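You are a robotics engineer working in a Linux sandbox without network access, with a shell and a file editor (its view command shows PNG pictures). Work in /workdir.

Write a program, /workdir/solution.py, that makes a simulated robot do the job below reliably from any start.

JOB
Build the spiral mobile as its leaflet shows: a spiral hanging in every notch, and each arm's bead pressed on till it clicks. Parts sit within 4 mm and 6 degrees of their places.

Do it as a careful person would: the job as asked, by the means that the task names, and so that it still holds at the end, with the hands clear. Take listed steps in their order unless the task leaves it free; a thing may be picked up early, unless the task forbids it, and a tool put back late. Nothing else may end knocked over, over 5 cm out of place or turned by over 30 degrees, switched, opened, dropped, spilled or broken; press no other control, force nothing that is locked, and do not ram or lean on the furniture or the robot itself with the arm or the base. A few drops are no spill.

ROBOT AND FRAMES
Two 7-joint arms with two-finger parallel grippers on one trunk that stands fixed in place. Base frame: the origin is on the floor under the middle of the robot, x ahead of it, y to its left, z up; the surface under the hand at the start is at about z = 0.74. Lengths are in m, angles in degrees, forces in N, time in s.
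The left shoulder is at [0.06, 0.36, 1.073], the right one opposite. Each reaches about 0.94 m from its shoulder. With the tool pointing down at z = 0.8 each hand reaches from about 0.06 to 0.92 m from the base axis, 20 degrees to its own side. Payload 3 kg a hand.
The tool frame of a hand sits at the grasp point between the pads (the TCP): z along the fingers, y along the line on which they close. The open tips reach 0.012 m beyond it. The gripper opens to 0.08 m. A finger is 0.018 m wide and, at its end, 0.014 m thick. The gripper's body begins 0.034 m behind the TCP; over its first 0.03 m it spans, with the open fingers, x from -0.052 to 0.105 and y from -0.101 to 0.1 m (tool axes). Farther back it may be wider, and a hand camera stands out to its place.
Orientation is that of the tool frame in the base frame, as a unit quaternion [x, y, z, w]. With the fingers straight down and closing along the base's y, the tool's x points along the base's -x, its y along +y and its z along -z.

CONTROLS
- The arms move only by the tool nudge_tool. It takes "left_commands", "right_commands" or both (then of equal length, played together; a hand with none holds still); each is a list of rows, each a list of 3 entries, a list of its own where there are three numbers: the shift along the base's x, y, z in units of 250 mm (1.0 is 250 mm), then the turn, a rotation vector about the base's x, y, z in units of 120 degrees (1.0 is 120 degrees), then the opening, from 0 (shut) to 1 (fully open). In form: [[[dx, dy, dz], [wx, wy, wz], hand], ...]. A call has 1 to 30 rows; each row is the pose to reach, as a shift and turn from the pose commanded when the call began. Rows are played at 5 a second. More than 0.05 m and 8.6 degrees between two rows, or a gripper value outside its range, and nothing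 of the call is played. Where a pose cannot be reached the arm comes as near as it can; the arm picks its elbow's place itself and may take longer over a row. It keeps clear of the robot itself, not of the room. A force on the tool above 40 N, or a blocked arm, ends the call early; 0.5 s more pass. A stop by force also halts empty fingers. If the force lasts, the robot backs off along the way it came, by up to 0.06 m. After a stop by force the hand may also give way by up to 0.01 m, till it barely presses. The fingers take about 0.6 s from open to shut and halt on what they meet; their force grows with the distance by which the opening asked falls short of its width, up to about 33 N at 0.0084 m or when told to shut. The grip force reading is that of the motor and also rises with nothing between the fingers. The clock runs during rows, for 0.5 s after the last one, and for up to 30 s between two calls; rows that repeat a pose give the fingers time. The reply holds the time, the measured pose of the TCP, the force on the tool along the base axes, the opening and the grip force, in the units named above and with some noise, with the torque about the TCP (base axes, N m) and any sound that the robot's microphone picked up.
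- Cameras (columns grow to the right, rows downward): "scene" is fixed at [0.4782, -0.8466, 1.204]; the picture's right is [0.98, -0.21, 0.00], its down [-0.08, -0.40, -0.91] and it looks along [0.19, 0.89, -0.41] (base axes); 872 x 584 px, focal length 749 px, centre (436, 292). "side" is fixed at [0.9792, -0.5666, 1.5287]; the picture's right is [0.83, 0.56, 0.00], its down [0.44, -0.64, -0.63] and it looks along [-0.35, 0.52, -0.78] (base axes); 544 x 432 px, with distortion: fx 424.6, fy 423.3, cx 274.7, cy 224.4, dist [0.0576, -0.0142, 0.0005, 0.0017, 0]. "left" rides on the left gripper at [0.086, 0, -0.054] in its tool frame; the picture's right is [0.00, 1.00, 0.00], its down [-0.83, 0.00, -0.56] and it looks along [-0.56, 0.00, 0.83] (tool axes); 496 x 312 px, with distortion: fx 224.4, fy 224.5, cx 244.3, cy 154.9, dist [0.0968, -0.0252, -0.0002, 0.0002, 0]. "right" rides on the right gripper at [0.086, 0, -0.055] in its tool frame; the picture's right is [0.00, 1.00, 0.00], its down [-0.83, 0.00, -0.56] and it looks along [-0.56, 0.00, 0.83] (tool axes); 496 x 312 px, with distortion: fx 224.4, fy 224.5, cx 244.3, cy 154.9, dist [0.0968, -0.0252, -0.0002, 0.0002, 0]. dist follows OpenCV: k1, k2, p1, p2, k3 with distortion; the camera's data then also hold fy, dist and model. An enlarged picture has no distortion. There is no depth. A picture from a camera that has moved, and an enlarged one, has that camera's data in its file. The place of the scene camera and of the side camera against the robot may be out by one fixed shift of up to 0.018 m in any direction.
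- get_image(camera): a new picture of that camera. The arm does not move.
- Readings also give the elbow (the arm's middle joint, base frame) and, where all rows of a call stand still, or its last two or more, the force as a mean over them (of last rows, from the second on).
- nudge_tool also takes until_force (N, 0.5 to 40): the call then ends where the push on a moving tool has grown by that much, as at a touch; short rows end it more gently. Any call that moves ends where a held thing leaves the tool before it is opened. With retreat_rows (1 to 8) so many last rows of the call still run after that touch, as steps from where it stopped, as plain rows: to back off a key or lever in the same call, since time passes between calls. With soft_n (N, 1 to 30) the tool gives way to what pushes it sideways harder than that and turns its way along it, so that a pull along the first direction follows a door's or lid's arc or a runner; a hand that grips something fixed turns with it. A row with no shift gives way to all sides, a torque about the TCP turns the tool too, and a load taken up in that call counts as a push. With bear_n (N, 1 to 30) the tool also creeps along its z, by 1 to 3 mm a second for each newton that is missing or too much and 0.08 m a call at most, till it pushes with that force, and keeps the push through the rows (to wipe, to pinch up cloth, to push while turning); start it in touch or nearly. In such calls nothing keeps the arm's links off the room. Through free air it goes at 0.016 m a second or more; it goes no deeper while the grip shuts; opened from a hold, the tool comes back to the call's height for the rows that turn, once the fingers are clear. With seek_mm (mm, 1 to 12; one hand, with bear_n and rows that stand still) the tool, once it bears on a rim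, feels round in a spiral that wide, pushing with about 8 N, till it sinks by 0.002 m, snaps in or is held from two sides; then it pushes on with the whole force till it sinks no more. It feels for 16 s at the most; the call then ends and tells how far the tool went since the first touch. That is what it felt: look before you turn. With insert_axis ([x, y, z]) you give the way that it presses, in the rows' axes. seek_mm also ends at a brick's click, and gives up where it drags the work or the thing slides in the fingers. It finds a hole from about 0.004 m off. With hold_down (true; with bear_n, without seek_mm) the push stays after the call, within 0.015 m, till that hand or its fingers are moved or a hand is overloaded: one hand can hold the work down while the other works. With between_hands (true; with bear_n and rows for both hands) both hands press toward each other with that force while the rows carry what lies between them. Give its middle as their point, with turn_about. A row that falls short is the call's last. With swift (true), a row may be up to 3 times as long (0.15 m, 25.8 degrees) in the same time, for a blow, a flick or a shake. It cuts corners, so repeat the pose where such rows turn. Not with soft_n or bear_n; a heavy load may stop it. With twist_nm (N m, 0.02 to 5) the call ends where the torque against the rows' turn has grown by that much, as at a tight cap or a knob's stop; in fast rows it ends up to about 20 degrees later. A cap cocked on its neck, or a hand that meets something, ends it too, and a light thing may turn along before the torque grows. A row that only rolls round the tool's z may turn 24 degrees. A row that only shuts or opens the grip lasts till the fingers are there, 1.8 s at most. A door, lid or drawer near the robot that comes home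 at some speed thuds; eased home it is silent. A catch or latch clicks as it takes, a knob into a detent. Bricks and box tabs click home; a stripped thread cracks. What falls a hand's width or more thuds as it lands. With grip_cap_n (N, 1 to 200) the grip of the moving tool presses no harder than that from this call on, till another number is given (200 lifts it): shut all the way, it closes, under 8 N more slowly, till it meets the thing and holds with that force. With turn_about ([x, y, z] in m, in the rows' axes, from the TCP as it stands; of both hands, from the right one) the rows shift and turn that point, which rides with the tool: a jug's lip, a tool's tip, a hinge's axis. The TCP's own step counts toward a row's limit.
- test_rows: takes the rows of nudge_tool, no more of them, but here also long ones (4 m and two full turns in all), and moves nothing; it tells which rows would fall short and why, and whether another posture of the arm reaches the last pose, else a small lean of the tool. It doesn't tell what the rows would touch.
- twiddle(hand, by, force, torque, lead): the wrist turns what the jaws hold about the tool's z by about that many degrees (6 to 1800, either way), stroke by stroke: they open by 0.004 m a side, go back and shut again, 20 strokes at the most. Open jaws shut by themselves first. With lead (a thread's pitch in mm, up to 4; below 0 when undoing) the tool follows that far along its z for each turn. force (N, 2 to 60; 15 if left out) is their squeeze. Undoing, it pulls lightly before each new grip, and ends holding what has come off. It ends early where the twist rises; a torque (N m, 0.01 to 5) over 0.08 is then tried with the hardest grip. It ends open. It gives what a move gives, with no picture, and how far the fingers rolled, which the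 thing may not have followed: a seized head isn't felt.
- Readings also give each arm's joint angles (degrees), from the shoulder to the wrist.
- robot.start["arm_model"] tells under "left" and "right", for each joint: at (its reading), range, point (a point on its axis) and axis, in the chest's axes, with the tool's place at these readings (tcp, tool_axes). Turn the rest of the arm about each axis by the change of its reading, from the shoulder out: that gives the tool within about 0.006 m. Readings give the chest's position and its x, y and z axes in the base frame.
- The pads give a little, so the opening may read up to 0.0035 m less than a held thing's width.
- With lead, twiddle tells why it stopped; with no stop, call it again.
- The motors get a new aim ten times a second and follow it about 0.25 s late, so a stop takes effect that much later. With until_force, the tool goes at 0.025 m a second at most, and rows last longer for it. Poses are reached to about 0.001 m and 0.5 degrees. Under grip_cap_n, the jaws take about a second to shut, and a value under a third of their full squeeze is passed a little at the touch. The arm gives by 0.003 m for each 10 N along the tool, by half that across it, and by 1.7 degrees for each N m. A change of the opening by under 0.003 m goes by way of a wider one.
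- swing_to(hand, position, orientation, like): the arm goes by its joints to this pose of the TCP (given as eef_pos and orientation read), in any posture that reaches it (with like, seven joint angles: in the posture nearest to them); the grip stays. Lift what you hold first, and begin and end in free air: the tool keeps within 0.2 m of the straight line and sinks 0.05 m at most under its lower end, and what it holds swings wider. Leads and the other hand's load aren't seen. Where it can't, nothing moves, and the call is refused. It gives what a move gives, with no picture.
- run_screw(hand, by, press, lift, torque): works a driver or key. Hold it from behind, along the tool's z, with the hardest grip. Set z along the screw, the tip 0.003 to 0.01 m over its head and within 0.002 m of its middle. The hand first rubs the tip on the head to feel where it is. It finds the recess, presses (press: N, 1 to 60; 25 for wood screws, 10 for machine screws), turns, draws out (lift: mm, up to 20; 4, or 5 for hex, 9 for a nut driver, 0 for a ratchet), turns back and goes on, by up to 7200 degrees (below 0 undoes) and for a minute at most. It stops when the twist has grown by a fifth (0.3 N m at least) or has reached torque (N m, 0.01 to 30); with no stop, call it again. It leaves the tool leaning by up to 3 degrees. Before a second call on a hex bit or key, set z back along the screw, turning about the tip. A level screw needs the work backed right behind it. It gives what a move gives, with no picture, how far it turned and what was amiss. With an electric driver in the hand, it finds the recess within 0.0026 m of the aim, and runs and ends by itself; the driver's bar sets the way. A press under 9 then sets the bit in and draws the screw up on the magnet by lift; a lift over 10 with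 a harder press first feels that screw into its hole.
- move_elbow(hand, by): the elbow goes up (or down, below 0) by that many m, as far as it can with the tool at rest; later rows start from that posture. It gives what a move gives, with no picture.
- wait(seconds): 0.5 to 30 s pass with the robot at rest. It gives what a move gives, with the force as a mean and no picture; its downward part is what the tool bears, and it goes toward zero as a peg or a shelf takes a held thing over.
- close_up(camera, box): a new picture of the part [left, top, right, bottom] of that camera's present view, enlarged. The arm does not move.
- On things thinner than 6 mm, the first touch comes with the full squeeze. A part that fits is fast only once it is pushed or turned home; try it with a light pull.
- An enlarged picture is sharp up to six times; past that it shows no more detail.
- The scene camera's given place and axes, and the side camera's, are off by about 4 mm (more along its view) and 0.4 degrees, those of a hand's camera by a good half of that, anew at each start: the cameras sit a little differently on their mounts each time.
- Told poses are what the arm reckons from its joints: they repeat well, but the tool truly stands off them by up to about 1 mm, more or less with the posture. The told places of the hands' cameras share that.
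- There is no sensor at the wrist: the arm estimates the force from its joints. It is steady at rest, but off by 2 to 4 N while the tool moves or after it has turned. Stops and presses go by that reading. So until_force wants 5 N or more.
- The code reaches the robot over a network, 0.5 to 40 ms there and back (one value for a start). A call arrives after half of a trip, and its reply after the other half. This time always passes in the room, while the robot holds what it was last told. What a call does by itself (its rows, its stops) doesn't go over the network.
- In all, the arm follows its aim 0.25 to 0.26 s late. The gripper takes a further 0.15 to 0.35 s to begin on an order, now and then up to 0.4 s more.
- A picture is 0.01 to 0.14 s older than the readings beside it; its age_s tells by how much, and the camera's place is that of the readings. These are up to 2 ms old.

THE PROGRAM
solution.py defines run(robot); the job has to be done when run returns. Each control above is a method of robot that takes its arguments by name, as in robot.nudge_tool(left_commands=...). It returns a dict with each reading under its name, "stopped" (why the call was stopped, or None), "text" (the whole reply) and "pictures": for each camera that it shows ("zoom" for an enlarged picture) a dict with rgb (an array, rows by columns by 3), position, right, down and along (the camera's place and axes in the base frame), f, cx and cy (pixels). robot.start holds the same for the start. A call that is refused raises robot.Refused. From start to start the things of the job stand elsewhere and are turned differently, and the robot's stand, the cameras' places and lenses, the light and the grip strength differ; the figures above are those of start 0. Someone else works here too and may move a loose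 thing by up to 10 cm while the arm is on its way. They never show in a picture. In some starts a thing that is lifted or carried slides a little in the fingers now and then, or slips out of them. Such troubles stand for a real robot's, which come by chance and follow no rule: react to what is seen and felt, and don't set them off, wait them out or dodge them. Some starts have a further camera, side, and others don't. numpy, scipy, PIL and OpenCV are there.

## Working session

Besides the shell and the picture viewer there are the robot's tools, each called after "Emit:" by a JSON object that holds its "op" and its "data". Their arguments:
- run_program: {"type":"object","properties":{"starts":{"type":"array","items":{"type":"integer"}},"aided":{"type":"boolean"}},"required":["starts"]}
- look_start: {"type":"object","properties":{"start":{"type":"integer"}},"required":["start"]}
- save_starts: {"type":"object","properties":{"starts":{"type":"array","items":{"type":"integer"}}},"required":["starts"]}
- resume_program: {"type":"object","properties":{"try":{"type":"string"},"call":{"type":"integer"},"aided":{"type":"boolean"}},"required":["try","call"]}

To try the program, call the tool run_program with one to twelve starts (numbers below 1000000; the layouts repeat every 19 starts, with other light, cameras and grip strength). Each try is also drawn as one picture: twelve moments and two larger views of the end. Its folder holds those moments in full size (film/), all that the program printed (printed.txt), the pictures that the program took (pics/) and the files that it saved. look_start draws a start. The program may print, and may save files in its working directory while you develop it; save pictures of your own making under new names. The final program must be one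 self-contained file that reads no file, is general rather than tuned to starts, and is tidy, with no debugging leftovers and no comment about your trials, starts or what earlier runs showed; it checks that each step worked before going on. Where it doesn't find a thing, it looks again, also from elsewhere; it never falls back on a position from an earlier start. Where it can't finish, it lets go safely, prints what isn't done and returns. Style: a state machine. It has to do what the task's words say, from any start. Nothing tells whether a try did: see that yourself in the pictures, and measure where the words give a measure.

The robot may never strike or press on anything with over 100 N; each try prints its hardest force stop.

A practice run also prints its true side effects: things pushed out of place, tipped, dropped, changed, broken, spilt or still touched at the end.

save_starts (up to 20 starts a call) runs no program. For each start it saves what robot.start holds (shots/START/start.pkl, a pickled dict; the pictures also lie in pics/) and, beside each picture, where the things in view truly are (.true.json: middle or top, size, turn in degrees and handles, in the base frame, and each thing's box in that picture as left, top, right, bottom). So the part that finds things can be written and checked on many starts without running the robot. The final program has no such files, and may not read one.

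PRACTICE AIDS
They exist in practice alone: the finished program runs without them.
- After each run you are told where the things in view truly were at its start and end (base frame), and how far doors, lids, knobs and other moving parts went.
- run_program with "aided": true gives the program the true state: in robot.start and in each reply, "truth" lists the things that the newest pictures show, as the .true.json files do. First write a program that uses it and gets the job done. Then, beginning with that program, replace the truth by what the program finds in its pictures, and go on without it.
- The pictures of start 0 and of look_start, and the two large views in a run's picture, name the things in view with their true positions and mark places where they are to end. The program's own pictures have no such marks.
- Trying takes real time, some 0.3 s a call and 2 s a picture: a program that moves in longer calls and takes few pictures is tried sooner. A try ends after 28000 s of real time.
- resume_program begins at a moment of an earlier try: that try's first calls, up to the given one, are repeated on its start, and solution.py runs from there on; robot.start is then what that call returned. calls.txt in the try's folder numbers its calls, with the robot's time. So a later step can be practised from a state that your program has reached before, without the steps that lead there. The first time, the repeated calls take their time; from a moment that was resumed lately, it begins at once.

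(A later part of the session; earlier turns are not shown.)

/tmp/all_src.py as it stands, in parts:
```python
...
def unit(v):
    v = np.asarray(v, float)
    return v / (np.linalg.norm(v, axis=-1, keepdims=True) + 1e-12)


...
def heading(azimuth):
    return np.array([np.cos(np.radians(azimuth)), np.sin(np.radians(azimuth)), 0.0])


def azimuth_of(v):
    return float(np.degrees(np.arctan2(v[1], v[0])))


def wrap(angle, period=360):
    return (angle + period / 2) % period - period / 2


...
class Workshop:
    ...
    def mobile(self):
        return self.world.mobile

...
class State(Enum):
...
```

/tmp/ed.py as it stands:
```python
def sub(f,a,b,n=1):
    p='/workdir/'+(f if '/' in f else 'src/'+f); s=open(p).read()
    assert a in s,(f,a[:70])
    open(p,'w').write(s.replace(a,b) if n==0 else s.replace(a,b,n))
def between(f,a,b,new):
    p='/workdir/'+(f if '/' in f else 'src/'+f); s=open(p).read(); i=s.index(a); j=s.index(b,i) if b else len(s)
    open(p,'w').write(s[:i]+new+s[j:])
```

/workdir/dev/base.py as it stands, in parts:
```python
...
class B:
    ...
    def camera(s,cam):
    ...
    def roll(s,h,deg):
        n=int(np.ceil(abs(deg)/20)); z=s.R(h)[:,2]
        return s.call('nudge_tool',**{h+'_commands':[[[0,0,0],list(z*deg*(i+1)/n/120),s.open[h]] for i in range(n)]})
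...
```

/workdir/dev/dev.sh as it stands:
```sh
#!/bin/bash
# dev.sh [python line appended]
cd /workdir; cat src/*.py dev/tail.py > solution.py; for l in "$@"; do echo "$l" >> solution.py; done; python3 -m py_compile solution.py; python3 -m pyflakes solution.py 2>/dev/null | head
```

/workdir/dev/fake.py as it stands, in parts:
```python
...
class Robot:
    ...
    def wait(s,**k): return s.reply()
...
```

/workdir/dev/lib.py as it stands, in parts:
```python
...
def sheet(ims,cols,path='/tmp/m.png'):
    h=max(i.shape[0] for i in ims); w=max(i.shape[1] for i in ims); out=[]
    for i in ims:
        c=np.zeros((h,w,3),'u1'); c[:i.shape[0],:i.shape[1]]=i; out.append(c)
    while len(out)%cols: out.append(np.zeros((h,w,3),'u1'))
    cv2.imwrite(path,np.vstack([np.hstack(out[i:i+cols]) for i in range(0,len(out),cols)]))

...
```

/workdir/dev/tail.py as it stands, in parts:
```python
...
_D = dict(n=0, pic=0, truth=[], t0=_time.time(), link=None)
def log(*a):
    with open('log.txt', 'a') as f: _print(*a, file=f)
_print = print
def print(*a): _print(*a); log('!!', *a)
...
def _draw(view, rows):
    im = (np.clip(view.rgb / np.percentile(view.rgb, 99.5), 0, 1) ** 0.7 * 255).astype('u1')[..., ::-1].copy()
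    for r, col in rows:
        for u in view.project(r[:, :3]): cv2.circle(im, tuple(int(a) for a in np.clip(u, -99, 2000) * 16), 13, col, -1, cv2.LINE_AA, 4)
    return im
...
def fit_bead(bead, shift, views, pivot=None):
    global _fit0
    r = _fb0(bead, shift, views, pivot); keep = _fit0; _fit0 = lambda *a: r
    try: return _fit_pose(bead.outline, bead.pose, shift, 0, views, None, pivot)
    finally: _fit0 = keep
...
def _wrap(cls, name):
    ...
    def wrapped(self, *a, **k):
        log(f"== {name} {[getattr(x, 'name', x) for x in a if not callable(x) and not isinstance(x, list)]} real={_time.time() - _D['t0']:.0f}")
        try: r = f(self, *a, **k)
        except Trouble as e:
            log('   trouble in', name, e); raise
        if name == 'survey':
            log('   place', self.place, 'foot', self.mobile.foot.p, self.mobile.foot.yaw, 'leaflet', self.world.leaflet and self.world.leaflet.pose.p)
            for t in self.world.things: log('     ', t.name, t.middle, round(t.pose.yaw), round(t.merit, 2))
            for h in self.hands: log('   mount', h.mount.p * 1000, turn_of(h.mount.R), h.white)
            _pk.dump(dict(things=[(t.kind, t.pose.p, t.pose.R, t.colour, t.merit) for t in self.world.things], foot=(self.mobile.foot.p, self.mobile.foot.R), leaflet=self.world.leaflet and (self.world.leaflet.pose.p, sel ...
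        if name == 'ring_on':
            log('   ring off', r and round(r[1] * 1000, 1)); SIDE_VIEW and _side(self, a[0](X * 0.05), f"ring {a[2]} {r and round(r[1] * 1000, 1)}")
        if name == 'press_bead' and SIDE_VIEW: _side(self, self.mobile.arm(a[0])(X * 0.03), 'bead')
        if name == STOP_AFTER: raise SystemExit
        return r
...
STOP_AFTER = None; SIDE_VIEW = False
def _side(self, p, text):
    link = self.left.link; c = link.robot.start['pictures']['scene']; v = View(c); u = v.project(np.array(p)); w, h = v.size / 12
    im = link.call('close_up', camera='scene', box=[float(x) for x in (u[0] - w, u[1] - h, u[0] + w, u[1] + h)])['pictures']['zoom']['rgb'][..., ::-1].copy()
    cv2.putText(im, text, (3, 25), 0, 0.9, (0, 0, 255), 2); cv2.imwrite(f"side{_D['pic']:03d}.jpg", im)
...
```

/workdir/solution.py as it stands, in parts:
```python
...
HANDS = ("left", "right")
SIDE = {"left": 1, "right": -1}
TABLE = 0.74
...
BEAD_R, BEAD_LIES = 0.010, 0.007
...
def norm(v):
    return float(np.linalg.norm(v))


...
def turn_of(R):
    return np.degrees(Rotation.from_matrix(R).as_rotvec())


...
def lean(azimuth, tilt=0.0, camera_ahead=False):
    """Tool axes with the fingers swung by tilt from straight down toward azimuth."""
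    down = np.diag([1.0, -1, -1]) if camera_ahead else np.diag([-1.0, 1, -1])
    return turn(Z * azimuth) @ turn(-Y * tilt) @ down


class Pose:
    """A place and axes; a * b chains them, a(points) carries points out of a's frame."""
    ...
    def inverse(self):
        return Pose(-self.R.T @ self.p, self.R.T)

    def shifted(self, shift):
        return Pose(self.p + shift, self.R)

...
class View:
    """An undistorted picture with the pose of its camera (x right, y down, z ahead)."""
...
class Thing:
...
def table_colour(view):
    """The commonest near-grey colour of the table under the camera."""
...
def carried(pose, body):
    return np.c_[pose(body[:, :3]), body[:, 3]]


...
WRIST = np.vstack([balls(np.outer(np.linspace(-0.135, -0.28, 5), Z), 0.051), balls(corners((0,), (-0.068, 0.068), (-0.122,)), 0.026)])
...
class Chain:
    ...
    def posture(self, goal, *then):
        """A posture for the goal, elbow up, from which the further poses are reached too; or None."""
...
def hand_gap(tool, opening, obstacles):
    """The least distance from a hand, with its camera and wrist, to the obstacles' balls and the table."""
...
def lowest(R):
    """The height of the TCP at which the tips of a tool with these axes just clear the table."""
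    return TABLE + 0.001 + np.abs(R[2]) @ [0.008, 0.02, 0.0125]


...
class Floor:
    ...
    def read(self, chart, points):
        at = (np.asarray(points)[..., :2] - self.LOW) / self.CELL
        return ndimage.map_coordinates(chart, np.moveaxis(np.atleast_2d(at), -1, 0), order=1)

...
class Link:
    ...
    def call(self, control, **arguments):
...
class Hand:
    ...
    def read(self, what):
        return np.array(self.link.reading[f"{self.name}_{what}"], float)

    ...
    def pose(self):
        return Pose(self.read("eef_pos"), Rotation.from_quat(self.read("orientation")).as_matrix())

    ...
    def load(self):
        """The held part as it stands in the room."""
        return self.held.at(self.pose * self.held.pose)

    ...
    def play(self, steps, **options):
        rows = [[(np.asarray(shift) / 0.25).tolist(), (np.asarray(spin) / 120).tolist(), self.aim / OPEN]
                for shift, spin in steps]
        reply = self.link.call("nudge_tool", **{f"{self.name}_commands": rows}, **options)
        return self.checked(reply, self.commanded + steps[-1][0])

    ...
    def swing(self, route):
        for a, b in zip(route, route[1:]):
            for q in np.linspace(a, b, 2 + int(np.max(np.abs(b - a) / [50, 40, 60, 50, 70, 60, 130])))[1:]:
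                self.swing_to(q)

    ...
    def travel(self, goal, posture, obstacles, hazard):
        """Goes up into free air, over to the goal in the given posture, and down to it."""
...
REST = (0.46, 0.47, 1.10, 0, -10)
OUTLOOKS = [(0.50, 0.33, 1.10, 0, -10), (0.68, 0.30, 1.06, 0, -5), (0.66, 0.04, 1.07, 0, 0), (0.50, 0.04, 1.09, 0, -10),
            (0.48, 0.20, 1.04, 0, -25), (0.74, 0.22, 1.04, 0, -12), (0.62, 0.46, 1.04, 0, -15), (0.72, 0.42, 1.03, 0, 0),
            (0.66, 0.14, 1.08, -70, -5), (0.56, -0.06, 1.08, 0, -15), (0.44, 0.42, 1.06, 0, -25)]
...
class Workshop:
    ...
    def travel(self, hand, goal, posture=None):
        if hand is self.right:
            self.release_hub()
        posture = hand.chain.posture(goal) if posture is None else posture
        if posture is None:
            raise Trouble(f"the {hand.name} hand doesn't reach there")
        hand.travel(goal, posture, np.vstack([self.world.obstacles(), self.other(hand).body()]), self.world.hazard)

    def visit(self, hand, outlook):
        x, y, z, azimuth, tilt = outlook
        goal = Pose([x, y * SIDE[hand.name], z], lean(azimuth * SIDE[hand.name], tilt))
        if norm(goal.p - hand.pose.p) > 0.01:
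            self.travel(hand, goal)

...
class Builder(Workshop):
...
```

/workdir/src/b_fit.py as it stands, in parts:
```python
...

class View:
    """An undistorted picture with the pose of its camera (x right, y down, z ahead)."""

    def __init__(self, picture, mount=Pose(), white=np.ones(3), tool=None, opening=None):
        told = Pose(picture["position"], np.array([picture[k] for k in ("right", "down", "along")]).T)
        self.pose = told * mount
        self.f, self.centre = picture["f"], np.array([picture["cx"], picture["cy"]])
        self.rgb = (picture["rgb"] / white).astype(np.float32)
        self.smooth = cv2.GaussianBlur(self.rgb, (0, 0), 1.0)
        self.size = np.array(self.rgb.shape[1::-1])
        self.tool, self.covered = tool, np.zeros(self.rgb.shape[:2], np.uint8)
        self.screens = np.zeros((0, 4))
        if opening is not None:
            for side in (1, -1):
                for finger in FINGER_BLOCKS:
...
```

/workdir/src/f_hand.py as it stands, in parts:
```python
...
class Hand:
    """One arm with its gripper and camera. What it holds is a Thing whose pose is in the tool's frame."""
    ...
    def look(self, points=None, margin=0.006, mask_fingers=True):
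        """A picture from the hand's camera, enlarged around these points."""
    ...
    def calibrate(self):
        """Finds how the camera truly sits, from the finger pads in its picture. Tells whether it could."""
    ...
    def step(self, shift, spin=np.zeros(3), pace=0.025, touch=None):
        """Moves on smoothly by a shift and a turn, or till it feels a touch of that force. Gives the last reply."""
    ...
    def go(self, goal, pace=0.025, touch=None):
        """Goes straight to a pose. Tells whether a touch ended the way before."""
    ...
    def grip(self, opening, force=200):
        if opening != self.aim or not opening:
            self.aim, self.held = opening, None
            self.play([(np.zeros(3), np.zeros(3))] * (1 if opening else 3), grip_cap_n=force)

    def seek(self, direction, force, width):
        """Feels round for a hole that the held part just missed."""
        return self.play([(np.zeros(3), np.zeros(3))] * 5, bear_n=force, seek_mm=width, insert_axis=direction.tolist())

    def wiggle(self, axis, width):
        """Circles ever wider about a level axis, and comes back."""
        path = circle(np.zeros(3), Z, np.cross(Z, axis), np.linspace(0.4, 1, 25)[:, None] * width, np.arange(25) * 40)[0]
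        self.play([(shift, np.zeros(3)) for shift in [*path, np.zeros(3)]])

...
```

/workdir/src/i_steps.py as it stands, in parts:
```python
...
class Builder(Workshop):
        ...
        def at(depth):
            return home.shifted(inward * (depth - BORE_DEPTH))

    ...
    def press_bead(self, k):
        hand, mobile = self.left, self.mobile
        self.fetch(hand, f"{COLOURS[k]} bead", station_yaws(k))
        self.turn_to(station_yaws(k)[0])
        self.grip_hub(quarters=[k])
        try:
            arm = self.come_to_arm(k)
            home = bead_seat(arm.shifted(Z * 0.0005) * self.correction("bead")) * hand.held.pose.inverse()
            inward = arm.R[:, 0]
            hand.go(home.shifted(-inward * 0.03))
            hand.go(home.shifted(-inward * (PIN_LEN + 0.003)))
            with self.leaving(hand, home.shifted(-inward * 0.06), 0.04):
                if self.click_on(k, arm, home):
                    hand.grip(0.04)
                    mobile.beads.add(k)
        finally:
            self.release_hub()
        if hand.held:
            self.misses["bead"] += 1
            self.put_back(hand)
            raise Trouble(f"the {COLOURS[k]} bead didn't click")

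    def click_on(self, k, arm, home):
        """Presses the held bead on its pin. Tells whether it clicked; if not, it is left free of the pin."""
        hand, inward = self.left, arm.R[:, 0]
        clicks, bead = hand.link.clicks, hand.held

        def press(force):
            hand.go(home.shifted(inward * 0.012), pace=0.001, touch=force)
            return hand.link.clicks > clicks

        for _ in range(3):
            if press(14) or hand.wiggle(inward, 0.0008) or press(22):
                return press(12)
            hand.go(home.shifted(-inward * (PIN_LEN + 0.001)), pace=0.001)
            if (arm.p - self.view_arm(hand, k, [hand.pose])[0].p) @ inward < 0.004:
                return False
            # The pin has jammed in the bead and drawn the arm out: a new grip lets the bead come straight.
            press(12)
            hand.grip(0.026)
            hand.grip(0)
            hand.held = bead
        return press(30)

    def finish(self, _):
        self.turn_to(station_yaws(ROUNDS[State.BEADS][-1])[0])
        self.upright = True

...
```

```bash
cd /workdir; cat > dev/exp_bias.py <<'E'

def run(robot):
    b = Builder(robot)
    for h in b.hands:
        s = SIDE[h.name]
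        for goal in (Pose([.5,.33*s,1.1], lean(0,-10)), Pose([.6,.33*s,1.0], lean(0,0,True)), Pose([.6,.33*s,1.0], lean(0,90,True))):
            b.travel(h, goal)
            out = []
            for k in range(6):
                r = h.link.call('close_up', camera=h.name, box=[200,120,280,170]); told = View(r['pictures']['zoom']).pose
                out.append(np.r_[h.pose.p*1000, told.p*1000, turn_of(h.pose.R @ goal.R.T), turn_of(told.R @ (h.pose*h.camera).R.T), (h.pose.inverse()*told).p*1000])
            out = np.array(out)
            _print(h.name, 'left_eef_pos' in r, 'sd', np.round(out.std(0)[:12],2), 'mean', np.round(out.mean(0)[9:],2))
E
cat src/*.py dev/tail.py dev/exp_bias.py > solution.py; python3 - <<'E'
exec(open('/workdir/dev/lib.py').read())
o=[]
for s in range(39):
    st=pickle.load(open(f'/workdir/shots/{s}/start.pkl','rb'))
    o.append(np.concatenate([Pose(st[h+'_eef_pos'],Rotation.from_quat(st[h+'_orientation']).as_matrix()).inverse()(st['pictures'][h]['position'])*1000 for h in HANDS]))
o=np.array(o); print(o.mean(0),o.std(0))
E
```

```text
[ 85.6688  -0.0835 -54.5437  85.6417  -0.0122 -54.8941] [0.5193 0.523  0.1528 0.2587 0.2628 0.1473]
```

Emit:
{"op": "run_program", "data": {"starts": [12], "aided": true}}

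```text
start 12: the program crashed; ended at 7 s after 15 calls; force stops 0; side effects: none; picture: runs/028_start12/film.png
truly, at the start (base frame, m): mobile foot middle [0.631, 0.058, 0.755], turned 103.0 degrees; mobile post middle [0.685, -0.077, 0.749], turned -91.0 degrees; mobile hub middle [0.604, -0.187, 0.762], turned -71.0 degrees; mobile arm middle [0.779, -0.172, 0.76], turned -126.0 degrees; mobile spiral middle [0.583, 0.196, 0.754], turned -90.0 degrees; mobile spiral middle [0.758, 0.352, 0.754], turned -92.0 degrees; mobile arm middle [0.757, -0.202, 0.76], turned -126.0 degrees; mobile spiral middle [0.751, 0.284, 0.754], turned -92.0 degrees; mobile spiral middle [0.568, 0.283, 0.754], turned -79.0 degrees; mobile arm middle [0.736, -0.231, 0.76], turned -126.0 degrees; mobile spiral middle [0.567, 0.363, 0.754], turned -93.0 degrees; mobile spiral middle [0.757, 0.198, 0.754], turned -96.0 degrees; mobile arm middle [0.715, -0.26, 0.76], turned -126.0 degrees; mobile spiral middle [0.815, 0.423, 0.754], turned -84.0 degrees; mobile spiral middle [0.601, 0.462, 0.754], turned -95.0 degrees; end bead middle [0.518, 0.083, 0.749], turned -107.0 degrees
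truly, at the end (base frame, m): mobile foot middle [0.631, 0.058, 0.755], turned 103.0 degrees; mobile post middle [0.685, -0.077, 0.749], turned -91.0 degrees; mobile hub middle [0.604, -0.187, 0.762], turned -71.0 degrees; mobile arm middle [0.779, -0.172, 0.76], turned -126.0 degrees; mobile spiral middle [0.583, 0.196, 0.754], turned -90.0 degrees; mobile spiral middle [0.758, 0.352, 0.754], turned -92.0 degrees; mobile arm middle [0.757, -0.202, 0.76], turned -126.0 degrees; mobile spiral middle [0.751, 0.284, 0.754], turned -92.0 degrees; mobile spiral middle [0.568, 0.283, 0.754], turned -79.0 degrees; mobile arm middle [0.736, -0.231, 0.76], turned -126.0 degrees; mobile spiral middle [0.567, 0.363, 0.754], turned -93.0 degrees; mobile spiral middle [0.757, 0.198, 0.754], turned -96.0 degrees; mobile arm middle [0.715, -0.26, 0.76], turned -126.0 degrees; mobile spiral middle [0.815, 0.423, 0.754], turned -84.0 degrees; mobile spiral middle [0.601, 0.462, 0.754], turned -95.0 degrees; end bead middle [0.518, 0.083, 0.749], turned -107.0 degrees
left False sd [0.   0.   0.   0.11 0.04 0.08 0.   0.   0.   0.02 0.02 0.01] mean [  0.1   -0.07   0.13  85.68   0.88 -53.81]
left False sd [0.   0.   0.   0.04 0.   0.04 0.   0.   0.   0.   0.   0.01] mean [ -0.14   0.18   0.02  85.78  -0.41 -54.28]
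Traceback (most recent call last):
  File "solution.py", line 2327, in run
    b.travel(h, goal)
    ~~~~~~~~^^^^^^^^^
  File "solution.py", line 1475, in travel
    raise Trouble(f"the {hand.name} hand doesn't reach there")
<run_path>.Trouble: the left hand doesn't reach there
```

```bash
cd /workdir; cat dev/ed.py; grep -n "View(" src/*.py dev/lib.py dev/fake.py dev/tail.py dev/exp_drop.py dev/tdet.py | cut -c1-170; cat dev/exp_drop.py
```

```text
def sub(f,a,b,n=1):
    p='/workdir/'+(f if '/' in f else 'src/'+f); s=open(p).read()
    assert a in s,(f,a[:70])
    open(p,'w').write(s.replace(a,b) if n==0 else s.replace(a,b,n))
def between(f,a,b,new):
    p='/workdir/'+(f if '/' in f else 'src/'+f); s=open(p).read(); i=s.index(a); j=s.index(b,i) if b else len(s)
    open(p,'w').write(s[:i]+new+s[j:])
src/f_hand.py:40:        self.camera = self.pose.inverse() * View(self.lens).pose
src/f_hand.py:75:        return View(picture, self.mount, self.white, self.pose, self.read("opening") if mask_fingers else None)
dev/lib.py:43:    cam=Pose(lens[hand+'_eef_pos'],Rotation.from_quat(lens[hand+'_orientation']).as_matrix()).inverse()*View(lens['pictures'][hand]).pose
dev/lib.py:44:    tool=View(c).pose*cam.inverse(); m,w=mounts[HANDS.index(hand)]
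dev/lib.py:45:    return View(c,m,w,tool,opening)
dev/tail.py:80:    link = self.left.link; c = link.robot.start['pictures']['scene']; v = View(c); u = v.project(np.array(p)); w, h = v.size / 12

def _pack(v): return dict(rgb=v.rgb.astype('f2'), p=v.pose.p, R=v.pose.R, f=v.f, c=v.centre, covered=v.covered, screens=v.screens, tool=(v.tool.p, v.tool.R))
def _run0(robot):
    b = Builder(robot); b.survey(None); w = b.world; rng = np.random.default_rng(int(b.mobile.foot.p[0] * 1e4))
    order = [t for t in w.things if t.kind in ('hub', 'post')] + [t for t in w.things if t.kind == 'arm'][:3] + [t for t in w.things if t.kind == 'bead'][:4] + [t for t in w.things if t.kind == 'spiral'][::2] + [t for t in w.things if t.kind == 'hub']
    for i, t in enumerate(order):
        try:
            t = min(w.named(t.name), key=lambda o: norm(o.middle - t.middle), default=None)
            if t is None: continue
            hand = b.user_of(t) if t.kind != 'bead' else min(b.hands, key=lambda h: norm(t.middle - h.chain.shoulder))
            b.take(hand, t, t.kind in ('arm', 'spiral', 'post') and b.grasp_for(hand, t, True) is not None)
            h = [0.0, 0.0, 0.12][(i + int(rng.integers(3))) % 3] if t.kind != 'hub' else 0.15 * (i > 3)
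            shift = Z * h + (h > 0) * unit(b.place * [1, 1, 0] - t.middle * [1, 1, 0]) * rng.uniform(0, 0.06)
            if h: hand.step(Z * h); hand.step(shift * [1, 1, 0], rng.normal(0, 8, 3))
            at = hand.load.middle; hand.aim = hand.read('opening') + 0.014; hand.held = None
            hand.play([(Z * 0.006 * k, rng.normal(0, 1, 3)) for k in range(1, 5)]); robot.wait(seconds=2)
            hand.step(Z * (0.1 - h * 0.5)); hand.grip(OPEN)
            views = []
            for side in (0.06, -0.06):
                R = lean(azimuth_of(at - hand.chain.shoulder), -8); goal = Pose(np.r_[at[:2], TABLE] - R @ hand.camera(Z * 0.3) + R[:, 1] * side, R)
                if hand.chain.posture(goal) is None: R = lean(azimuth_of(at - hand.chain.shoulder), 25, True); goal = Pose(np.r_[at[:2], TABLE] - R @ hand.camera(Z * 0.3) + R[:, 1] * side, R)
                b.travel(hand, goal); views.append(b.look(hand, np.r_[at[:2], TABLE], 0.09))
            seen = b.observe(hand)
            _pk.dump(dict(views=[_pack(v) for v in views], truth=_D['truth'], name=t.name, at=at, h=h), open(f'drop{i:02d}.pkl', 'wb'))
            im = _draw(views[0], []); cv2.putText(im, f'{i} {t.name} h={h + .05:.2f}', (3, 15), 0, 0.6, (0, 0, 255), 2); cv2.imwrite(f'drop{i:02d}.jpg', im)
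            log('DROP', i, t.name, h, at, [(s.middle, round(s.merit, 2)) for s in seen if s.name == t.name and norm((s.middle - at)[:2]) < .1])
        except Trouble as e:
            log('skip', i, t.name, e)
            if hand.held: hand.grip(OPEN)
```

```bash
cd /workdir
python3 - <<'E'
exec(open('dev/ed.py').read())
sub('b_fit.py','''class View:
    """An undistorted picture with the pose of its camera (x right, y down, z ahead)."""

    def __init__(self, picture, mount=Pose(), white=np.ones(3), tool=None, opening=None):
        told = Pose(picture["position"], np.array([picture[k] for k in ("right", "down", "along")]).T)
        self.pose = told * mount
''','''def camera_of(picture):
    return Pose(picture["position"], np.array([picture[k] for k in ("right", "down", "along")]).T)


class View:
    """An undistorted picture with the pose of its camera (x right, y down, z ahead)."""

    def __init__(self, picture, pose, white=np.ones(3), tool=None, opening=None):
        self.pose = pose
''')
sub('f_hand.py','View(self.lens).pose','camera_of(self.lens)')
sub('f_hand.py','''        return View(picture, self.mount, self.white, self.pose, self.read("opening") if mask_fingers else None)''',
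'''        # Moves go by the hand's readings, so the view takes its place from them; the picture gives finer axes.
        tool = Pose(self.pose.p, camera_of(picture).R @ self.camera.R.T)
        return View(picture, tool * self.camera * self.mount, self.white, tool, self.read("opening") if mask_fingers else None)''')
sub('f_hand.py','''    def seek(self''','''    def press(self, goal):
        """Makes for a place that lies beyond what the work allows, and then eases off till it barely presses."""
        aim, shift = goal, goal - self.commanded
        for _ in range(4):
            if self.step(shift, pace=0.0015, touch=30)["stopped"]:
                break
            shift = self.pose.p - aim
            if norm(shift) < 0.0012:
                break
            aim = self.pose.p

    def seek(self''')
between('i_steps.py','    def click_on','    def finish','''    def click_on(self, home, inward):
        """Presses the held bead on its pin. Tells whether it clicked; if not, it is left free of the pin."""
        hand = self.left
        clicks, bead = hand.link.clicks, hand.held
        for overtravel in (0.009, 0.009, 0.012, 0.015, 0.018):
            hand.press(home.p + inward * overtravel)
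            if hand.link.clicks > clicks:
                return True
            if (home.p - hand.pose.p) @ inward > 0.004:
                hand.step(inward * 0.003, pace=0.001)
                hand.wiggle(inward, 0.0012)
            else:
                # The pin is in, but askew: a new grip lets the bead come straight.
                hand.grip(0.026)
                hand.grip(0)
                hand.held = bead
        return hand.link.clicks > clicks

''')
sub('i_steps.py','self.click_on(k, arm, home)','self.click_on(home, inward)')
sub('dev/lib.py',"View(lens['pictures'][hand]).pose","camera_of(lens['pictures'][hand])")
sub('dev/lib.py',"tool=View(c).pose*cam.inverse()","tool=camera_of(c)*cam.inverse()")
sub('dev/lib.py',"View(c,m,w,tool,opening)","View(c,camera_of(c)*m,w,tool,opening)")
sub('dev/tail.py',"v = View(c);","v = View(c, camera_of(c));")
E
cat > dev/exp_bead.py <<'E'

def _bead_truth(b, hand, note):
    hand.look(None)
    t = [t for t in _D['truth'] if 'bead' in t['name']]
    _print(note, [(np.round(x['centre'], 4).tolist(), x['yaw'], x['tilt']) for x in t], round(float(hand.read('opening')), 4))
    return t[0] if t else None
def _sphere(b, hand, bead):
    vs = []
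    p0 = hand.pose
    for s in (1, -1):
        hand.go(p0.shifted(Y * 0.05 * s)); vs.append(hand.look(bead.pose.p, 0.035))
    hand.go(p0)
    pose, sup = fit_bead(bead, (0.006, 0.006, 0.002), vs)
    _D['k'] = _D.get('k', 0) + 1; cv2.imwrite(f"b{_D['k']:02d}.jpg", _draw(vs[0], []))
    _print('   sphere', pose.p, round(sup, 2))
    return bead.at(pose)
def _run0(robot):
    b = Builder(robot); hand = b.left
    b.visit(hand, OUTLOOKS[0]); hand.white = hand.white * table_colour(hand.look()) / 128; hand.calibrate()
    b.visit(b.right, REST)
    p = np.array([0.518, 0.083, TABLE + BEAD_LIES]); bead = Thing('bead', Pose(p), 'green')
    R = lean(0, 0, True)
    b.travel(hand, Pose(p + Z * 0.11, R)); bead = _sphere(b, hand, bead); _bead_truth(b, hand, 'start')
    # turn it by regrasp: pick at tilt 45, lay at -15
    for rep in range(2):
        A, B = lean(0, 45, True), lean(0, -15, True)
        grasp = Pose([*bead.pose.p[:2], lowest(A)], A); hand.grip(0.04)
        hand.go(grasp.shifted(Z * 0.04)); hand.go(grasp, touch=8); hand.grip(0, 6); hand.grip(0); held = hand.pose.inverse()(bead.pose.p)
        hand.go(grasp.shifted(Z * 0.03)); _bead_truth(b, hand, 'lifted')
        lay = Pose([*bead.pose.p[:2], lowest(B) + 0.002], B); hand.go(lay.shifted(Z * 0.02)); _bead_truth(b, hand, 'turned'); hand.go(lay, touch=6)
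        hand.grip(0.026); _bead_truth(b, hand, 'released'); robot.wait(seconds=1); _bead_truth(b, hand, '1 s'); hand.grip(0.04)
        hand.go(Pose(bead.pose.p + Z * 0.11, R)); robot.wait(seconds=2); t = _bead_truth(b, hand, 'left alone'); bead = _sphere(b, hand, bead.at(Pose(t['centre'])))
    # wheel rolling
    for force, way, down in ((2, X, 0.0), (1, -X, 0.0), (3, X, 0.0005), (5, -X, 0.0005)):
        grasp = Pose([*bead.pose.p[:2], TABLE + 0.0145], R); hand.grip(0.034)
        hand.go(grasp.shifted(Z * 0.03)); hand.go(grasp, touch=8); hand.grip(0, force); _bead_truth(b, hand, f'gripped {force}')
        hand.step(-Z * (0.001 + down), pace=0.001)
        for k in range(4):
            r = hand.step(way * 0.008, pace=0.002); _bead_truth(b, hand, f'  rolled {k} z={hand.pose.p[2]} F={hand.read("force")}')
        hand.grip(0.034); hand.go(Pose([*hand.pose.p[:2], 0.857], R)); t = _bead_truth(b, hand, 'left alone'); bead = _sphere(b, hand, bead.at(Pose(t['centre'])))
E
cat src/*.py dev/tail.py dev/exp_bead.py > solution.py; python3 -m pyflakes solution.py | head -3
```

```text
python3.13: No module named pyflakes
```

Emit:
{"op": "run_program", "data": {"starts": [12], "aided": true}}

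```text
start 12: the program ran to its end; ended at 145 s after 145 calls; force stops 0; side effects: none; picture: runs/029_start12/film.png
truly, at the start (base frame, m): mobile foot middle [0.631, 0.058, 0.755], turned 103.0 degrees; mobile post middle [0.685, -0.077, 0.749], turned -91.0 degrees; mobile hub middle [0.604, -0.187, 0.762], turned -71.0 degrees; mobile arm middle [0.779, -0.172, 0.76], turned -126.0 degrees; mobile spiral middle [0.583, 0.196, 0.754], turned -90.0 degrees; mobile spiral middle [0.758, 0.352, 0.754], turned -92.0 degrees; mobile arm middle [0.757, -0.202, 0.76], turned -126.0 degrees; mobile spiral middle [0.751, 0.284, 0.754], turned -92.0 degrees; mobile spiral middle [0.568, 0.283, 0.754], turned -79.0 degrees; mobile arm middle [0.736, -0.231, 0.76], turned -126.0 degrees; mobile spiral middle [0.567, 0.363, 0.754], turned -93.0 degrees; mobile spiral middle [0.757, 0.198, 0.754], turned -96.0 degrees; mobile arm middle [0.715, -0.26, 0.76], turned -126.0 degrees; mobile spiral middle [0.815, 0.423, 0.754], turned -84.0 degrees; mobile spiral middle [0.601, 0.462, 0.754], turned -95.0 degrees; end bead middle [0.518, 0.083, 0.749], turned -107.0 degrees
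truly, at the end (base frame, m): mobile foot middle [0.631, 0.058, 0.755], turned 103.0 degrees; mobile post middle [0.685, -0.077, 0.749], turned -91.0 degrees; mobile hub middle [0.604, -0.187, 0.762], turned -71.0 degrees; mobile arm middle [0.779, -0.172, 0.76], turned -126.0 degrees; mobile spiral middle [0.583, 0.196, 0.754], turned -90.0 degrees; mobile spiral middle [0.758, 0.352, 0.754], turned -92.0 degrees; mobile arm middle [0.757, -0.202, 0.76], turned -126.0 degrees; mobile spiral middle [0.751, 0.284, 0.754], turned -92.0 degrees; mobile spiral middle [0.568, 0.283, 0.754], turned -79.0 degrees; mobile arm middle [0.736, -0.231, 0.76], turned -126.0 degrees; mobile spiral middle [0.567, 0.363, 0.754], turned -93.0 degrees; mobile spiral middle [0.757, 0.198, 0.754], turned -96.0 degrees; mobile arm middle [0.715, -0.26, 0.76], turned -126.0 degrees; mobile spiral middle [0.815, 0.423, 0.754], turned -84.0 degrees; mobile spiral middle [0.601, 0.462, 0.754], turned -95.0 degrees; end bead middle [0.48, 0.084, 0.749], turned -111.0 degrees
0, 0)] 0.08
lifted [([0.518, 0.083, 0.78], -114.0, 1)] 0.0183
turned [([0.513, 0.083, 0.775], -103.0, 59)] 0.0183
released [([0.5, 0.083, 0.749], -113.0, 0)] 0.0262
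1 s [([0.5, 0.083, 0.749], -113.0, 0)] 0.0262
left alone [([0.5, 0.083, 0.749], -113.0, 0)] 0.0401
   sphere [0.5001 0.0831 0.747 ] 0.99
lifted [([0.5, 0.083, 0.779], -113.0, 1)] 0.0181
turned [([0.494, 0.083, 0.774], -102.0, 60)] 0.0181
released [([0.481, 0.083, 0.749], -113.0, 0)] 0.026
1 s [([0.481, 0.083, 0.749], -113.0, 0)] 0.026
left alone [([0.481, 0.083, 0.749], -113.0, 0)] 0.0401
   sphere [0.4807 0.0832 0.7471] 0.98
gripped 2 [([0.481, 0.083, 0.749], -113.0, 0)] 0.0189
  rolled 0 z=0.7532 F=[-1.1 -0.5 -2.3] [([0.488, 0.084, 0.749], -112.0, 0)] 0.0187
  rolled 1 z=0.7533 F=[-0.9 -0.5 -1.8] [([0.496, 0.083, 0.749], -112.0, 0)] 0.0187
  rolled 2 z=0.7531 F=[-2.3  0.2 -0.9] [([0.505, 0.083, 0.749], -112.0, 0)] 0.0187
  rolled 3 z=0.7534 F=[-0.7 -0.9 -1.5] [([0.512, 0.083, 0.749], -112.0, 0)] 0.0187
left alone [([0.512, 0.083, 0.749], -112.0, 0)] 0.0336
   sphere [0.5121 0.084  0.7472] 0.64
gripped 1 [([0.512, 0.084, 0.749], -112.0, 0)] 0.0187
  rolled 0 z=0.7533 F=[ 0.   0.4 -0.4] [([0.504, 0.084, 0.749], -110.0, 0)] 0.0187
  rolled 1 z=0.7537 F=[ 0.2  0.3 -2.1] [([0.496, 0.084, 0.749], -110.0, 0)] 0.0187
  rolled 2 z=0.7533 F=[-0.5 -0.6 -2. ] [([0.489, 0.084, 0.749], -110.0, 0)] 0.0187
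  rolled 3 z=0.7534 F=[-0.5  0.1 -2.8] [([0.48, 0.084, 0.749], -110.0, 0)] 0.0187
left alone [([0.48, 0.084, 0.749], -110.0, 0)] 0.0336
   sphere [0.4806 0.0843 0.7473] 0.94
gripped 3 [([0.48, 0.084, 0.749], -110.0, 0)] 0.0187
  rolled 0 z=0.7532 F=[-2.1  1.5  0.3] [([0.487, 0.084, 0.749], -109.0, 0)] 0.0189
  rolled 1 z=0.7533 F=[-1.9 -0.8  0.3] [([0.495, 0.084, 0.749], -109.0, 0)] 0.0189
  rolled 2 z=0.7528 F=[-2.5  0.6  0.4] [([0.504, 0.084, 0.749], -109.0, 0)] 0.0189
  rolled 3 z=0.7531 F=[-1.9  0.7 -0.9] [([0.512, 0.084, 0.749], -109.0, 0)] 0.0189
left alone [([0.512, 0.084, 0.749], -109.0, 0)] 0.0338
   sphere [0.5127 0.0842 0.7478] 0.97
gripped 5 [([0.512, 0.084, 0.749], -109.0, 0)] 0.0187
  rolled 0 z=0.7541 F=[ 2.1 -0.2  2.1] [([0.504, 0.084, 0.749], -109.0, 0)] 0.0187
  rolled 1 z=0.754 F=[ 2.2 -1.1  2.5] [([0.497, 0.084, 0.749], -110.0, 0)] 0.0187
  rolled 2 z=0.7535 F=[1.6 0.6 4.5] [([0.489, 0.084, 0.749], -111.0, 0)] 0.0187
  rolled 3 z=0.7533 F=[0.7 1.3 0.1] [([0.481, 0.084, 0.749], -111.0, 0)] 0.0187
left alone [([0.48, 0.084, 0.749], -111.0, 0)] 0.0336
   sphere [0.4805 0.0846 0.7474] 0.97
```

```bash
cd /workdir; python3 - <<'E'
s=open('dev/exp_bead.py').read()
s=s[:s.index("    # turn it by regrasp")]+'''    home = np.array([0.52, 0.07, 0])
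    def where(note):
        robot.wait(seconds=1.5); hand.look(None); t = [t for t in _D['truth'] if 'bead' in t['name']][0]
        _print(note, np.round(t['centre'], 3).tolist(), t['yaw'], t['tilt']); return np.array(t['centre']), t
    def over(p): hand.go(Pose([*hand.pose.p[:2], max(hand.pose.p[2], 0.83)], hand.pose.R)); hand.go(Pose([*p[:2], 0.85], R))
    p, t = where('start')
    plan = [('wheel', 1), ('push', 0.003), ('flick', 0.02), ('flick', 0.03), ('flick', 0.015), ('flick', 0.02), ('top', 0), ('flick', 0.025), ('wheel', 3), ('flick', 0.04), ('flick', 0.02)]
    angles = [60, 75, 90, 110, 110, 125, 125] + [125, 110] * 8
    for angle in angles:
        if t['tilt'] < 10:
            A, B = lean(0, -18, True), lean(0, angle, True)
            hand.grip(0.04); grasp = Pose([*p[:2], lowest(A)], A)
            hand.go(grasp.shifted(Z * 0.04)); hand.go(grasp, touch=8); hand.grip(0, 6); hand.grip(0)
            hand.go(grasp.shifted(Z * 0.05))
            z = TABLE + 0.013
            while hand_gap(Pose([0.5, 0, z], B), 0.03, np.zeros((0, 4))) < 0.004 or carried(Pose([0.5, 0, z], B), WRIST)[:, 2].min() < TABLE + 0.055 and angle < 70: z += 0.002
            if angle >= 70: z = max(z, TABLE + {75: 0.04, 90: 0.075, 110: 0.17, 125: 0.23}[angle])
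            lay = Pose([*home[:2], z], B)
            q = hand.chain.posture(lay.shifted(Z * 0.03), lay)
            if angle > 100:
                # over the rim of the table the wrist has room
                lay = Pose([0.50, 0.07, TABLE + (0.10 if angle == 110 else 0.13)], B); q = hand.chain.posture(lay.shifted(Z * 0.03), lay)
            if q is None: _print('no posture', angle); hand.go(grasp); hand.grip(0.04); over(p); continue
            hand.go(Pose([*hand.pose.p[:2], 0.93], hand.pose.R)); hand.swing([hand.read('joint angles'), q]); hand.go(lay, touch=8)
            hand.grip(0.03); robot.wait(seconds=1); hand.step(Z * 0.12); b.travel(hand, Pose([*home[:2], 0.9], R))
            p, t = where(f'dropped at {angle + 18} from {lay.p[2] - TABLE:.3f}'); over(p)
        while t['tilt'] > 10 and plan:
            what, k = plan.pop(0); way = Y * np.sign(home[1] - p[1])
            cv2.imwrite(f'up{len(plan):02d}.jpg', _draw(hand.look(p, 0.03), []))
            if what == 'wheel':
                way = X * np.sign(home[0] - p[0]); grasp = Pose([*p[:2], TABLE + 0.015], R); hand.grip(0.034)
                hand.go(grasp.shifted(Z * 0.03)); hand.go(grasp, touch=8); hand.grip(0, k); hand.step(-Z * 0.0015, pace=0.001)
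                for _ in range(3): hand.step(way * 0.01, pace=0.002); where('    rolled')
                hand.grip(0.034)
            elif what == 'top':
                hand.grip(0); start = Pose([*(p - way * 0.011)[:2], TABLE + 0.019 + 0.012], R)
                hand.go(start.shifted(Z * 0.02)); hand.go(start, touch=8)
                for _ in range(4): hand.step(way * 0.011, pace=0.002); where('    rolled')
            else:
                hand.grip(0); start = Pose([*(p - way * 0.036)[:2], TABLE + 0.006 + 0.012], R)
                hand.go(start.shifted(Z * 0.03)); hand.go(start, touch=8)
                n = max(1, int(round((0.05 if what == 'push' else 0.03) / k)))
                hand.play([(way * k * (i + 1), np.zeros(3)) for i in range(n)])
            hand.step(Z * 0.04); hand.grip(0.04); over(p); q0 = p
            p, t = where(f'  {what} {k}'); _print('      moved', np.round(p - q0, 3)); over(p)
        if not plan: break
'''
open('dev/exp_bead2.py','w').write(s)
E
cat src/*.py dev/tail.py dev/exp_bead2.py > solution.py; python3 -m py_compile solution.py
```

```text
(no output)
```

Emit:
{"op": "run_program", "data": {"starts": [12], "aided": true}}

```text
start 12: the program ran to its end; ended at 226 s after 197 calls; force stops 0; side effects: none; picture: runs/030_start12/film.png
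truly, at the start (base frame, m): mobile foot middle [0.631, 0.058, 0.755], turned 103.0 degrees; mobile post middle [0.685, -0.077, 0.749], turned -91.0 degrees; mobile hub middle [0.604, -0.187, 0.762], turned -71.0 degrees; mobile arm middle [0.779, -0.172, 0.76], turned -126.0 degrees; mobile spiral middle [0.583, 0.196, 0.754], turned -90.0 degrees; mobile spiral middle [0.758, 0.352, 0.754], turned -92.0 degrees; mobile arm middle [0.757, -0.202, 0.76], turned -126.0 degrees; mobile spiral middle [0.751, 0.284, 0.754], turned -92.0 degrees; mobile spiral middle [0.568, 0.283, 0.754], turned -79.0 degrees; mobile arm middle [0.736, -0.231, 0.76], turned -126.0 degrees; mobile spiral middle [0.567, 0.363, 0.754], turned -93.0 degrees; mobile spiral middle [0.757, 0.198, 0.754], turned -96.0 degrees; mobile arm middle [0.715, -0.26, 0.76], turned -126.0 degrees; mobile spiral middle [0.815, 0.423, 0.754], turned -84.0 degrees; mobile spiral middle [0.601, 0.462, 0.754], turned -95.0 degrees; end bead middle [0.518, 0.083, 0.749], turned -107.0 degrees
truly, at the end (base frame, m): mobile foot middle [0.631, 0.058, 0.755], turned 103.0 degrees; mobile post middle [0.685, -0.077, 0.749], turned -91.0 degrees; mobile hub middle [0.604, -0.187, 0.762], turned -71.0 degrees; mobile arm middle [0.779, -0.172, 0.76], turned -126.0 degrees; mobile spiral middle [0.583, 0.196, 0.754], turned -90.0 degrees; mobile spiral middle [0.758, 0.352, 0.754], turned -92.0 degrees; mobile arm middle [0.757, -0.202, 0.76], turned -126.0 degrees; mobile spiral middle [0.751, 0.284, 0.754], turned -92.0 degrees; mobile spiral middle [0.568, 0.283, 0.754], turned -79.0 degrees; mobile arm middle [0.736, -0.231, 0.76], turned -126.0 degrees; mobile spiral middle [0.567, 0.363, 0.754],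 turned -93.0 degrees; mobile spiral middle [0.757, 0.198, 0.754], turned -96.0 degrees; mobile arm middle [0.715, -0.26, 0.76], turned -126.0 degrees; mobile spiral middle [0.815, 0.423, 0.754], turned -84.0 degrees; mobile spiral middle [0.601, 0.462, 0.754], turned -95.0 degrees; end bead middle [0.497, 0.066, 0.749], turned -99.0 degrees
   sphere [0.5184 0.0835 0.7471] 0.94
start [([0.518, 0.083, 0.749], -107.0, 0)] 0.08
start [0.518, 0.083, 0.749] -107.0 0
dropped at 78 from 0.019 [0.5, 0.069, 0.749] -86.0 121
    rolled [0.51, 0.069, 0.749] -77.0 131
    rolled [0.519, 0.069, 0.749] -77.0 131
    rolled [0.529, 0.068, 0.749] -77.0 132
  wheel 1 [0.531, 0.068, 0.749] -75.0 143
      moved [ 0.031 -0.001  0.   ]
  push 0.003 [0.537, 0.105, 0.749] -41.0 118
      moved [0.006 0.037 0.   ]
  flick 0.02 [0.535, 0.06, 0.749] -17.0 90
      moved [-0.002 -0.045  0.   ]
  flick 0.03 [0.518, 0.092, 0.749] -80.0 125
      moved [-0.017  0.032  0.   ]
  flick 0.015 [0.527, 0.074, 0.749] -101.0 143
      moved [ 0.009 -0.018  0.   ]
  flick 0.02 [0.529, 0.046, 0.749] -83.0 180
      moved [ 0.002 -0.028  0.   ]
    rolled [0.529, 0.046, 0.749] -83.0 180
    rolled [0.529, 0.046, 0.749] -83.0 180
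    rolled [0.529, 0.046, 0.749] -83.0 180
    rolled [0.529, 0.046, 0.749] -83.0 180
  top 0 [0.529, 0.046, 0.749] -83.0 180
      moved [0. 0. 0.]
  flick 0.025 [0.528, 0.067, 0.749] -60.0 121
      moved [-0.001  0.021  0.   ]
    rolled [0.518, 0.065, 0.749] -99.0 121
    rolled [0.508, 0.066, 0.749] -101.0 121
    rolled [0.498, 0.065, 0.749] -101.0 121
  wheel 3 [0.499, 0.066, 0.749] -98.0 121
      moved [-0.029 -0.001  0.   ]
  flick 0.04 [0.496, 0.098, 0.75] -167.0 87
      moved [-0.003  0.032  0.001]
  flick 0.02 [0.497, 0.066, 0.749] -99.0 143
      moved [ 0.001 -0.032 -0.001]
```

```bash
cd /workdir; cat runs/030_start12/printed.txt | cut -c1-150 | tail -60
```

```text
   sphere [0.5184 0.0835 0.7471] 0.94
start [([0.518, 0.083, 0.749], -107.0, 0)] 0.08
start [0.518, 0.083, 0.749] -107.0 0
dropped at 78 from 0.019 [0.5, 0.069, 0.749] -86.0 121
    rolled [0.51, 0.069, 0.749] -77.0 131
    rolled [0.519, 0.069, 0.749] -77.0 131
    rolled [0.529, 0.068, 0.749] -77.0 132
  wheel 1 [0.531, 0.068, 0.749] -75.0 143
      moved [ 0.031 -0.001  0.   ]
  push 0.003 [0.537, 0.105, 0.749] -41.0 118
      moved [0.006 0.037 0.   ]
  flick 0.02 [0.535, 0.06, 0.749] -17.0 90
      moved [-0.002 -0.045  0.   ]
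  flick 0.03 [0.518, 0.092, 0.749] -80.0 125
      moved [-0.017  0.032  0.   ]
  flick 0.015 [0.527, 0.074, 0.749] -101.0 143
      moved [ 0.009 -0.018  0.   ]
  flick 0.02 [0.529, 0.046, 0.749] -83.0 180
      moved [ 0.002 -0.028  0.   ]
    rolled [0.529, 0.046, 0.749] -83.0 180
    rolled [0.529, 0.046, 0.749] -83.0 180
    rolled [0.529, 0.046, 0.749] -83.0 180
    rolled [0.529, 0.046, 0.749] -83.0 180
  top 0 [0.529, 0.046, 0.749] -83.0 180
      moved [0. 0. 0.]
  flick 0.025 [0.528, 0.067, 0.749] -60.0 121
      moved [-0.001  0.021  0.   ]
    rolled [0.518, 0.065, 0.749] -99.0 121
    rolled [0.508, 0.066, 0.749] -101.0 121
    rolled [0.498, 0.065, 0.749] -101.0 121
  wheel 3 [0.499, 0.066, 0.749] -98.0 121
      moved [-0.029 -0.001  0.   ]
  flick 0.04 [0.496, 0.098, 0.75] -167.0 87
      moved [-0.003  0.032  0.001]
  flick 0.02 [0.497, 0.066, 0.749] -99.0 143
      moved [ 0.001 -0.032 -0.001]
```

```bash
cd /workdir; python3 - <<'E'
exec(open('dev/lib.py').read())
ims=[cv2.imread(f)[40:272,120:376] for f in sorted(glob.glob('runs/030_start12/up*.jpg'))[::-1]]
for im,t in zip(ims,(121,143,118,90,125,143,180,180,121,121,87)): cv2.putText(im,str(t),(3,15),0,.6,(0,0,255),2)
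sheet(ims,6)
E
```

```text
(no output)
```

View /tmp/m.png

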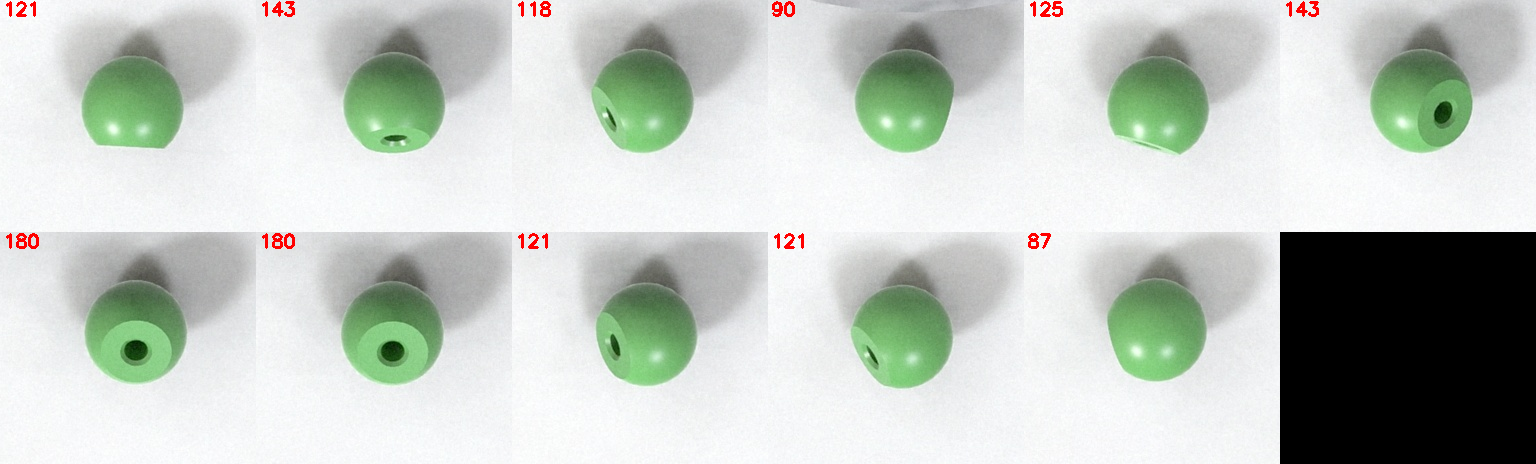

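```bash
cd /workdir
python3 - <<'E'
exec(open('dev/ed.py').read())
sub('dev/tail.py',"        if name == STOP_AFTER: raise SystemExit","        if name in ('press_bead', 'hang_outer', 'turn_to') and self.mobile.spirals and len(self.mobile.spirals) > 6 and _D['truth']: _state(self, name)\n        if name == STOP_AFTER: raise SystemExit")
sub('dev/tail.py',"def _side(","""def _state(self, name):
    self.left.link.call('get_image', camera='scene'); T = _D['truth']
    hub = [t for t in T if 'hub' in t['name']]
    if not hub: return
    c = np.array(hub[0]['centre']); out = []
    for a in sorted([t for t in T if t['name'].endswith('arm') and t['centre'][2] > 0.9], key=lambda t: wrap(azimuth_of(t['centre'] - c) + 225) ):
        d = np.array(a['centre']) - c; u = heading(azimuth_of(d))
        rs = sorted([((np.array(t['centre']) - c) @ u, wrap(t['yaw'] - a['yaw'], 180)) for t in T if 'spiral' in t['name'] and t['centre'][2] > 0.8 and unit((t['centre'] - c) * [1, 1, 0]) @ u > 0.9])
        out.append(f"az{azimuth_of(d):.0f} r{d @ u * 1000:.0f} " + ' '.join(f'{r * 1000:.0f}/{y:+.0f}' for r, y in rs))
    log('   STATE', name, ' | '.join(out))
def _side(""")
E
dev/dev.sh
```

```text
(no output)
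```

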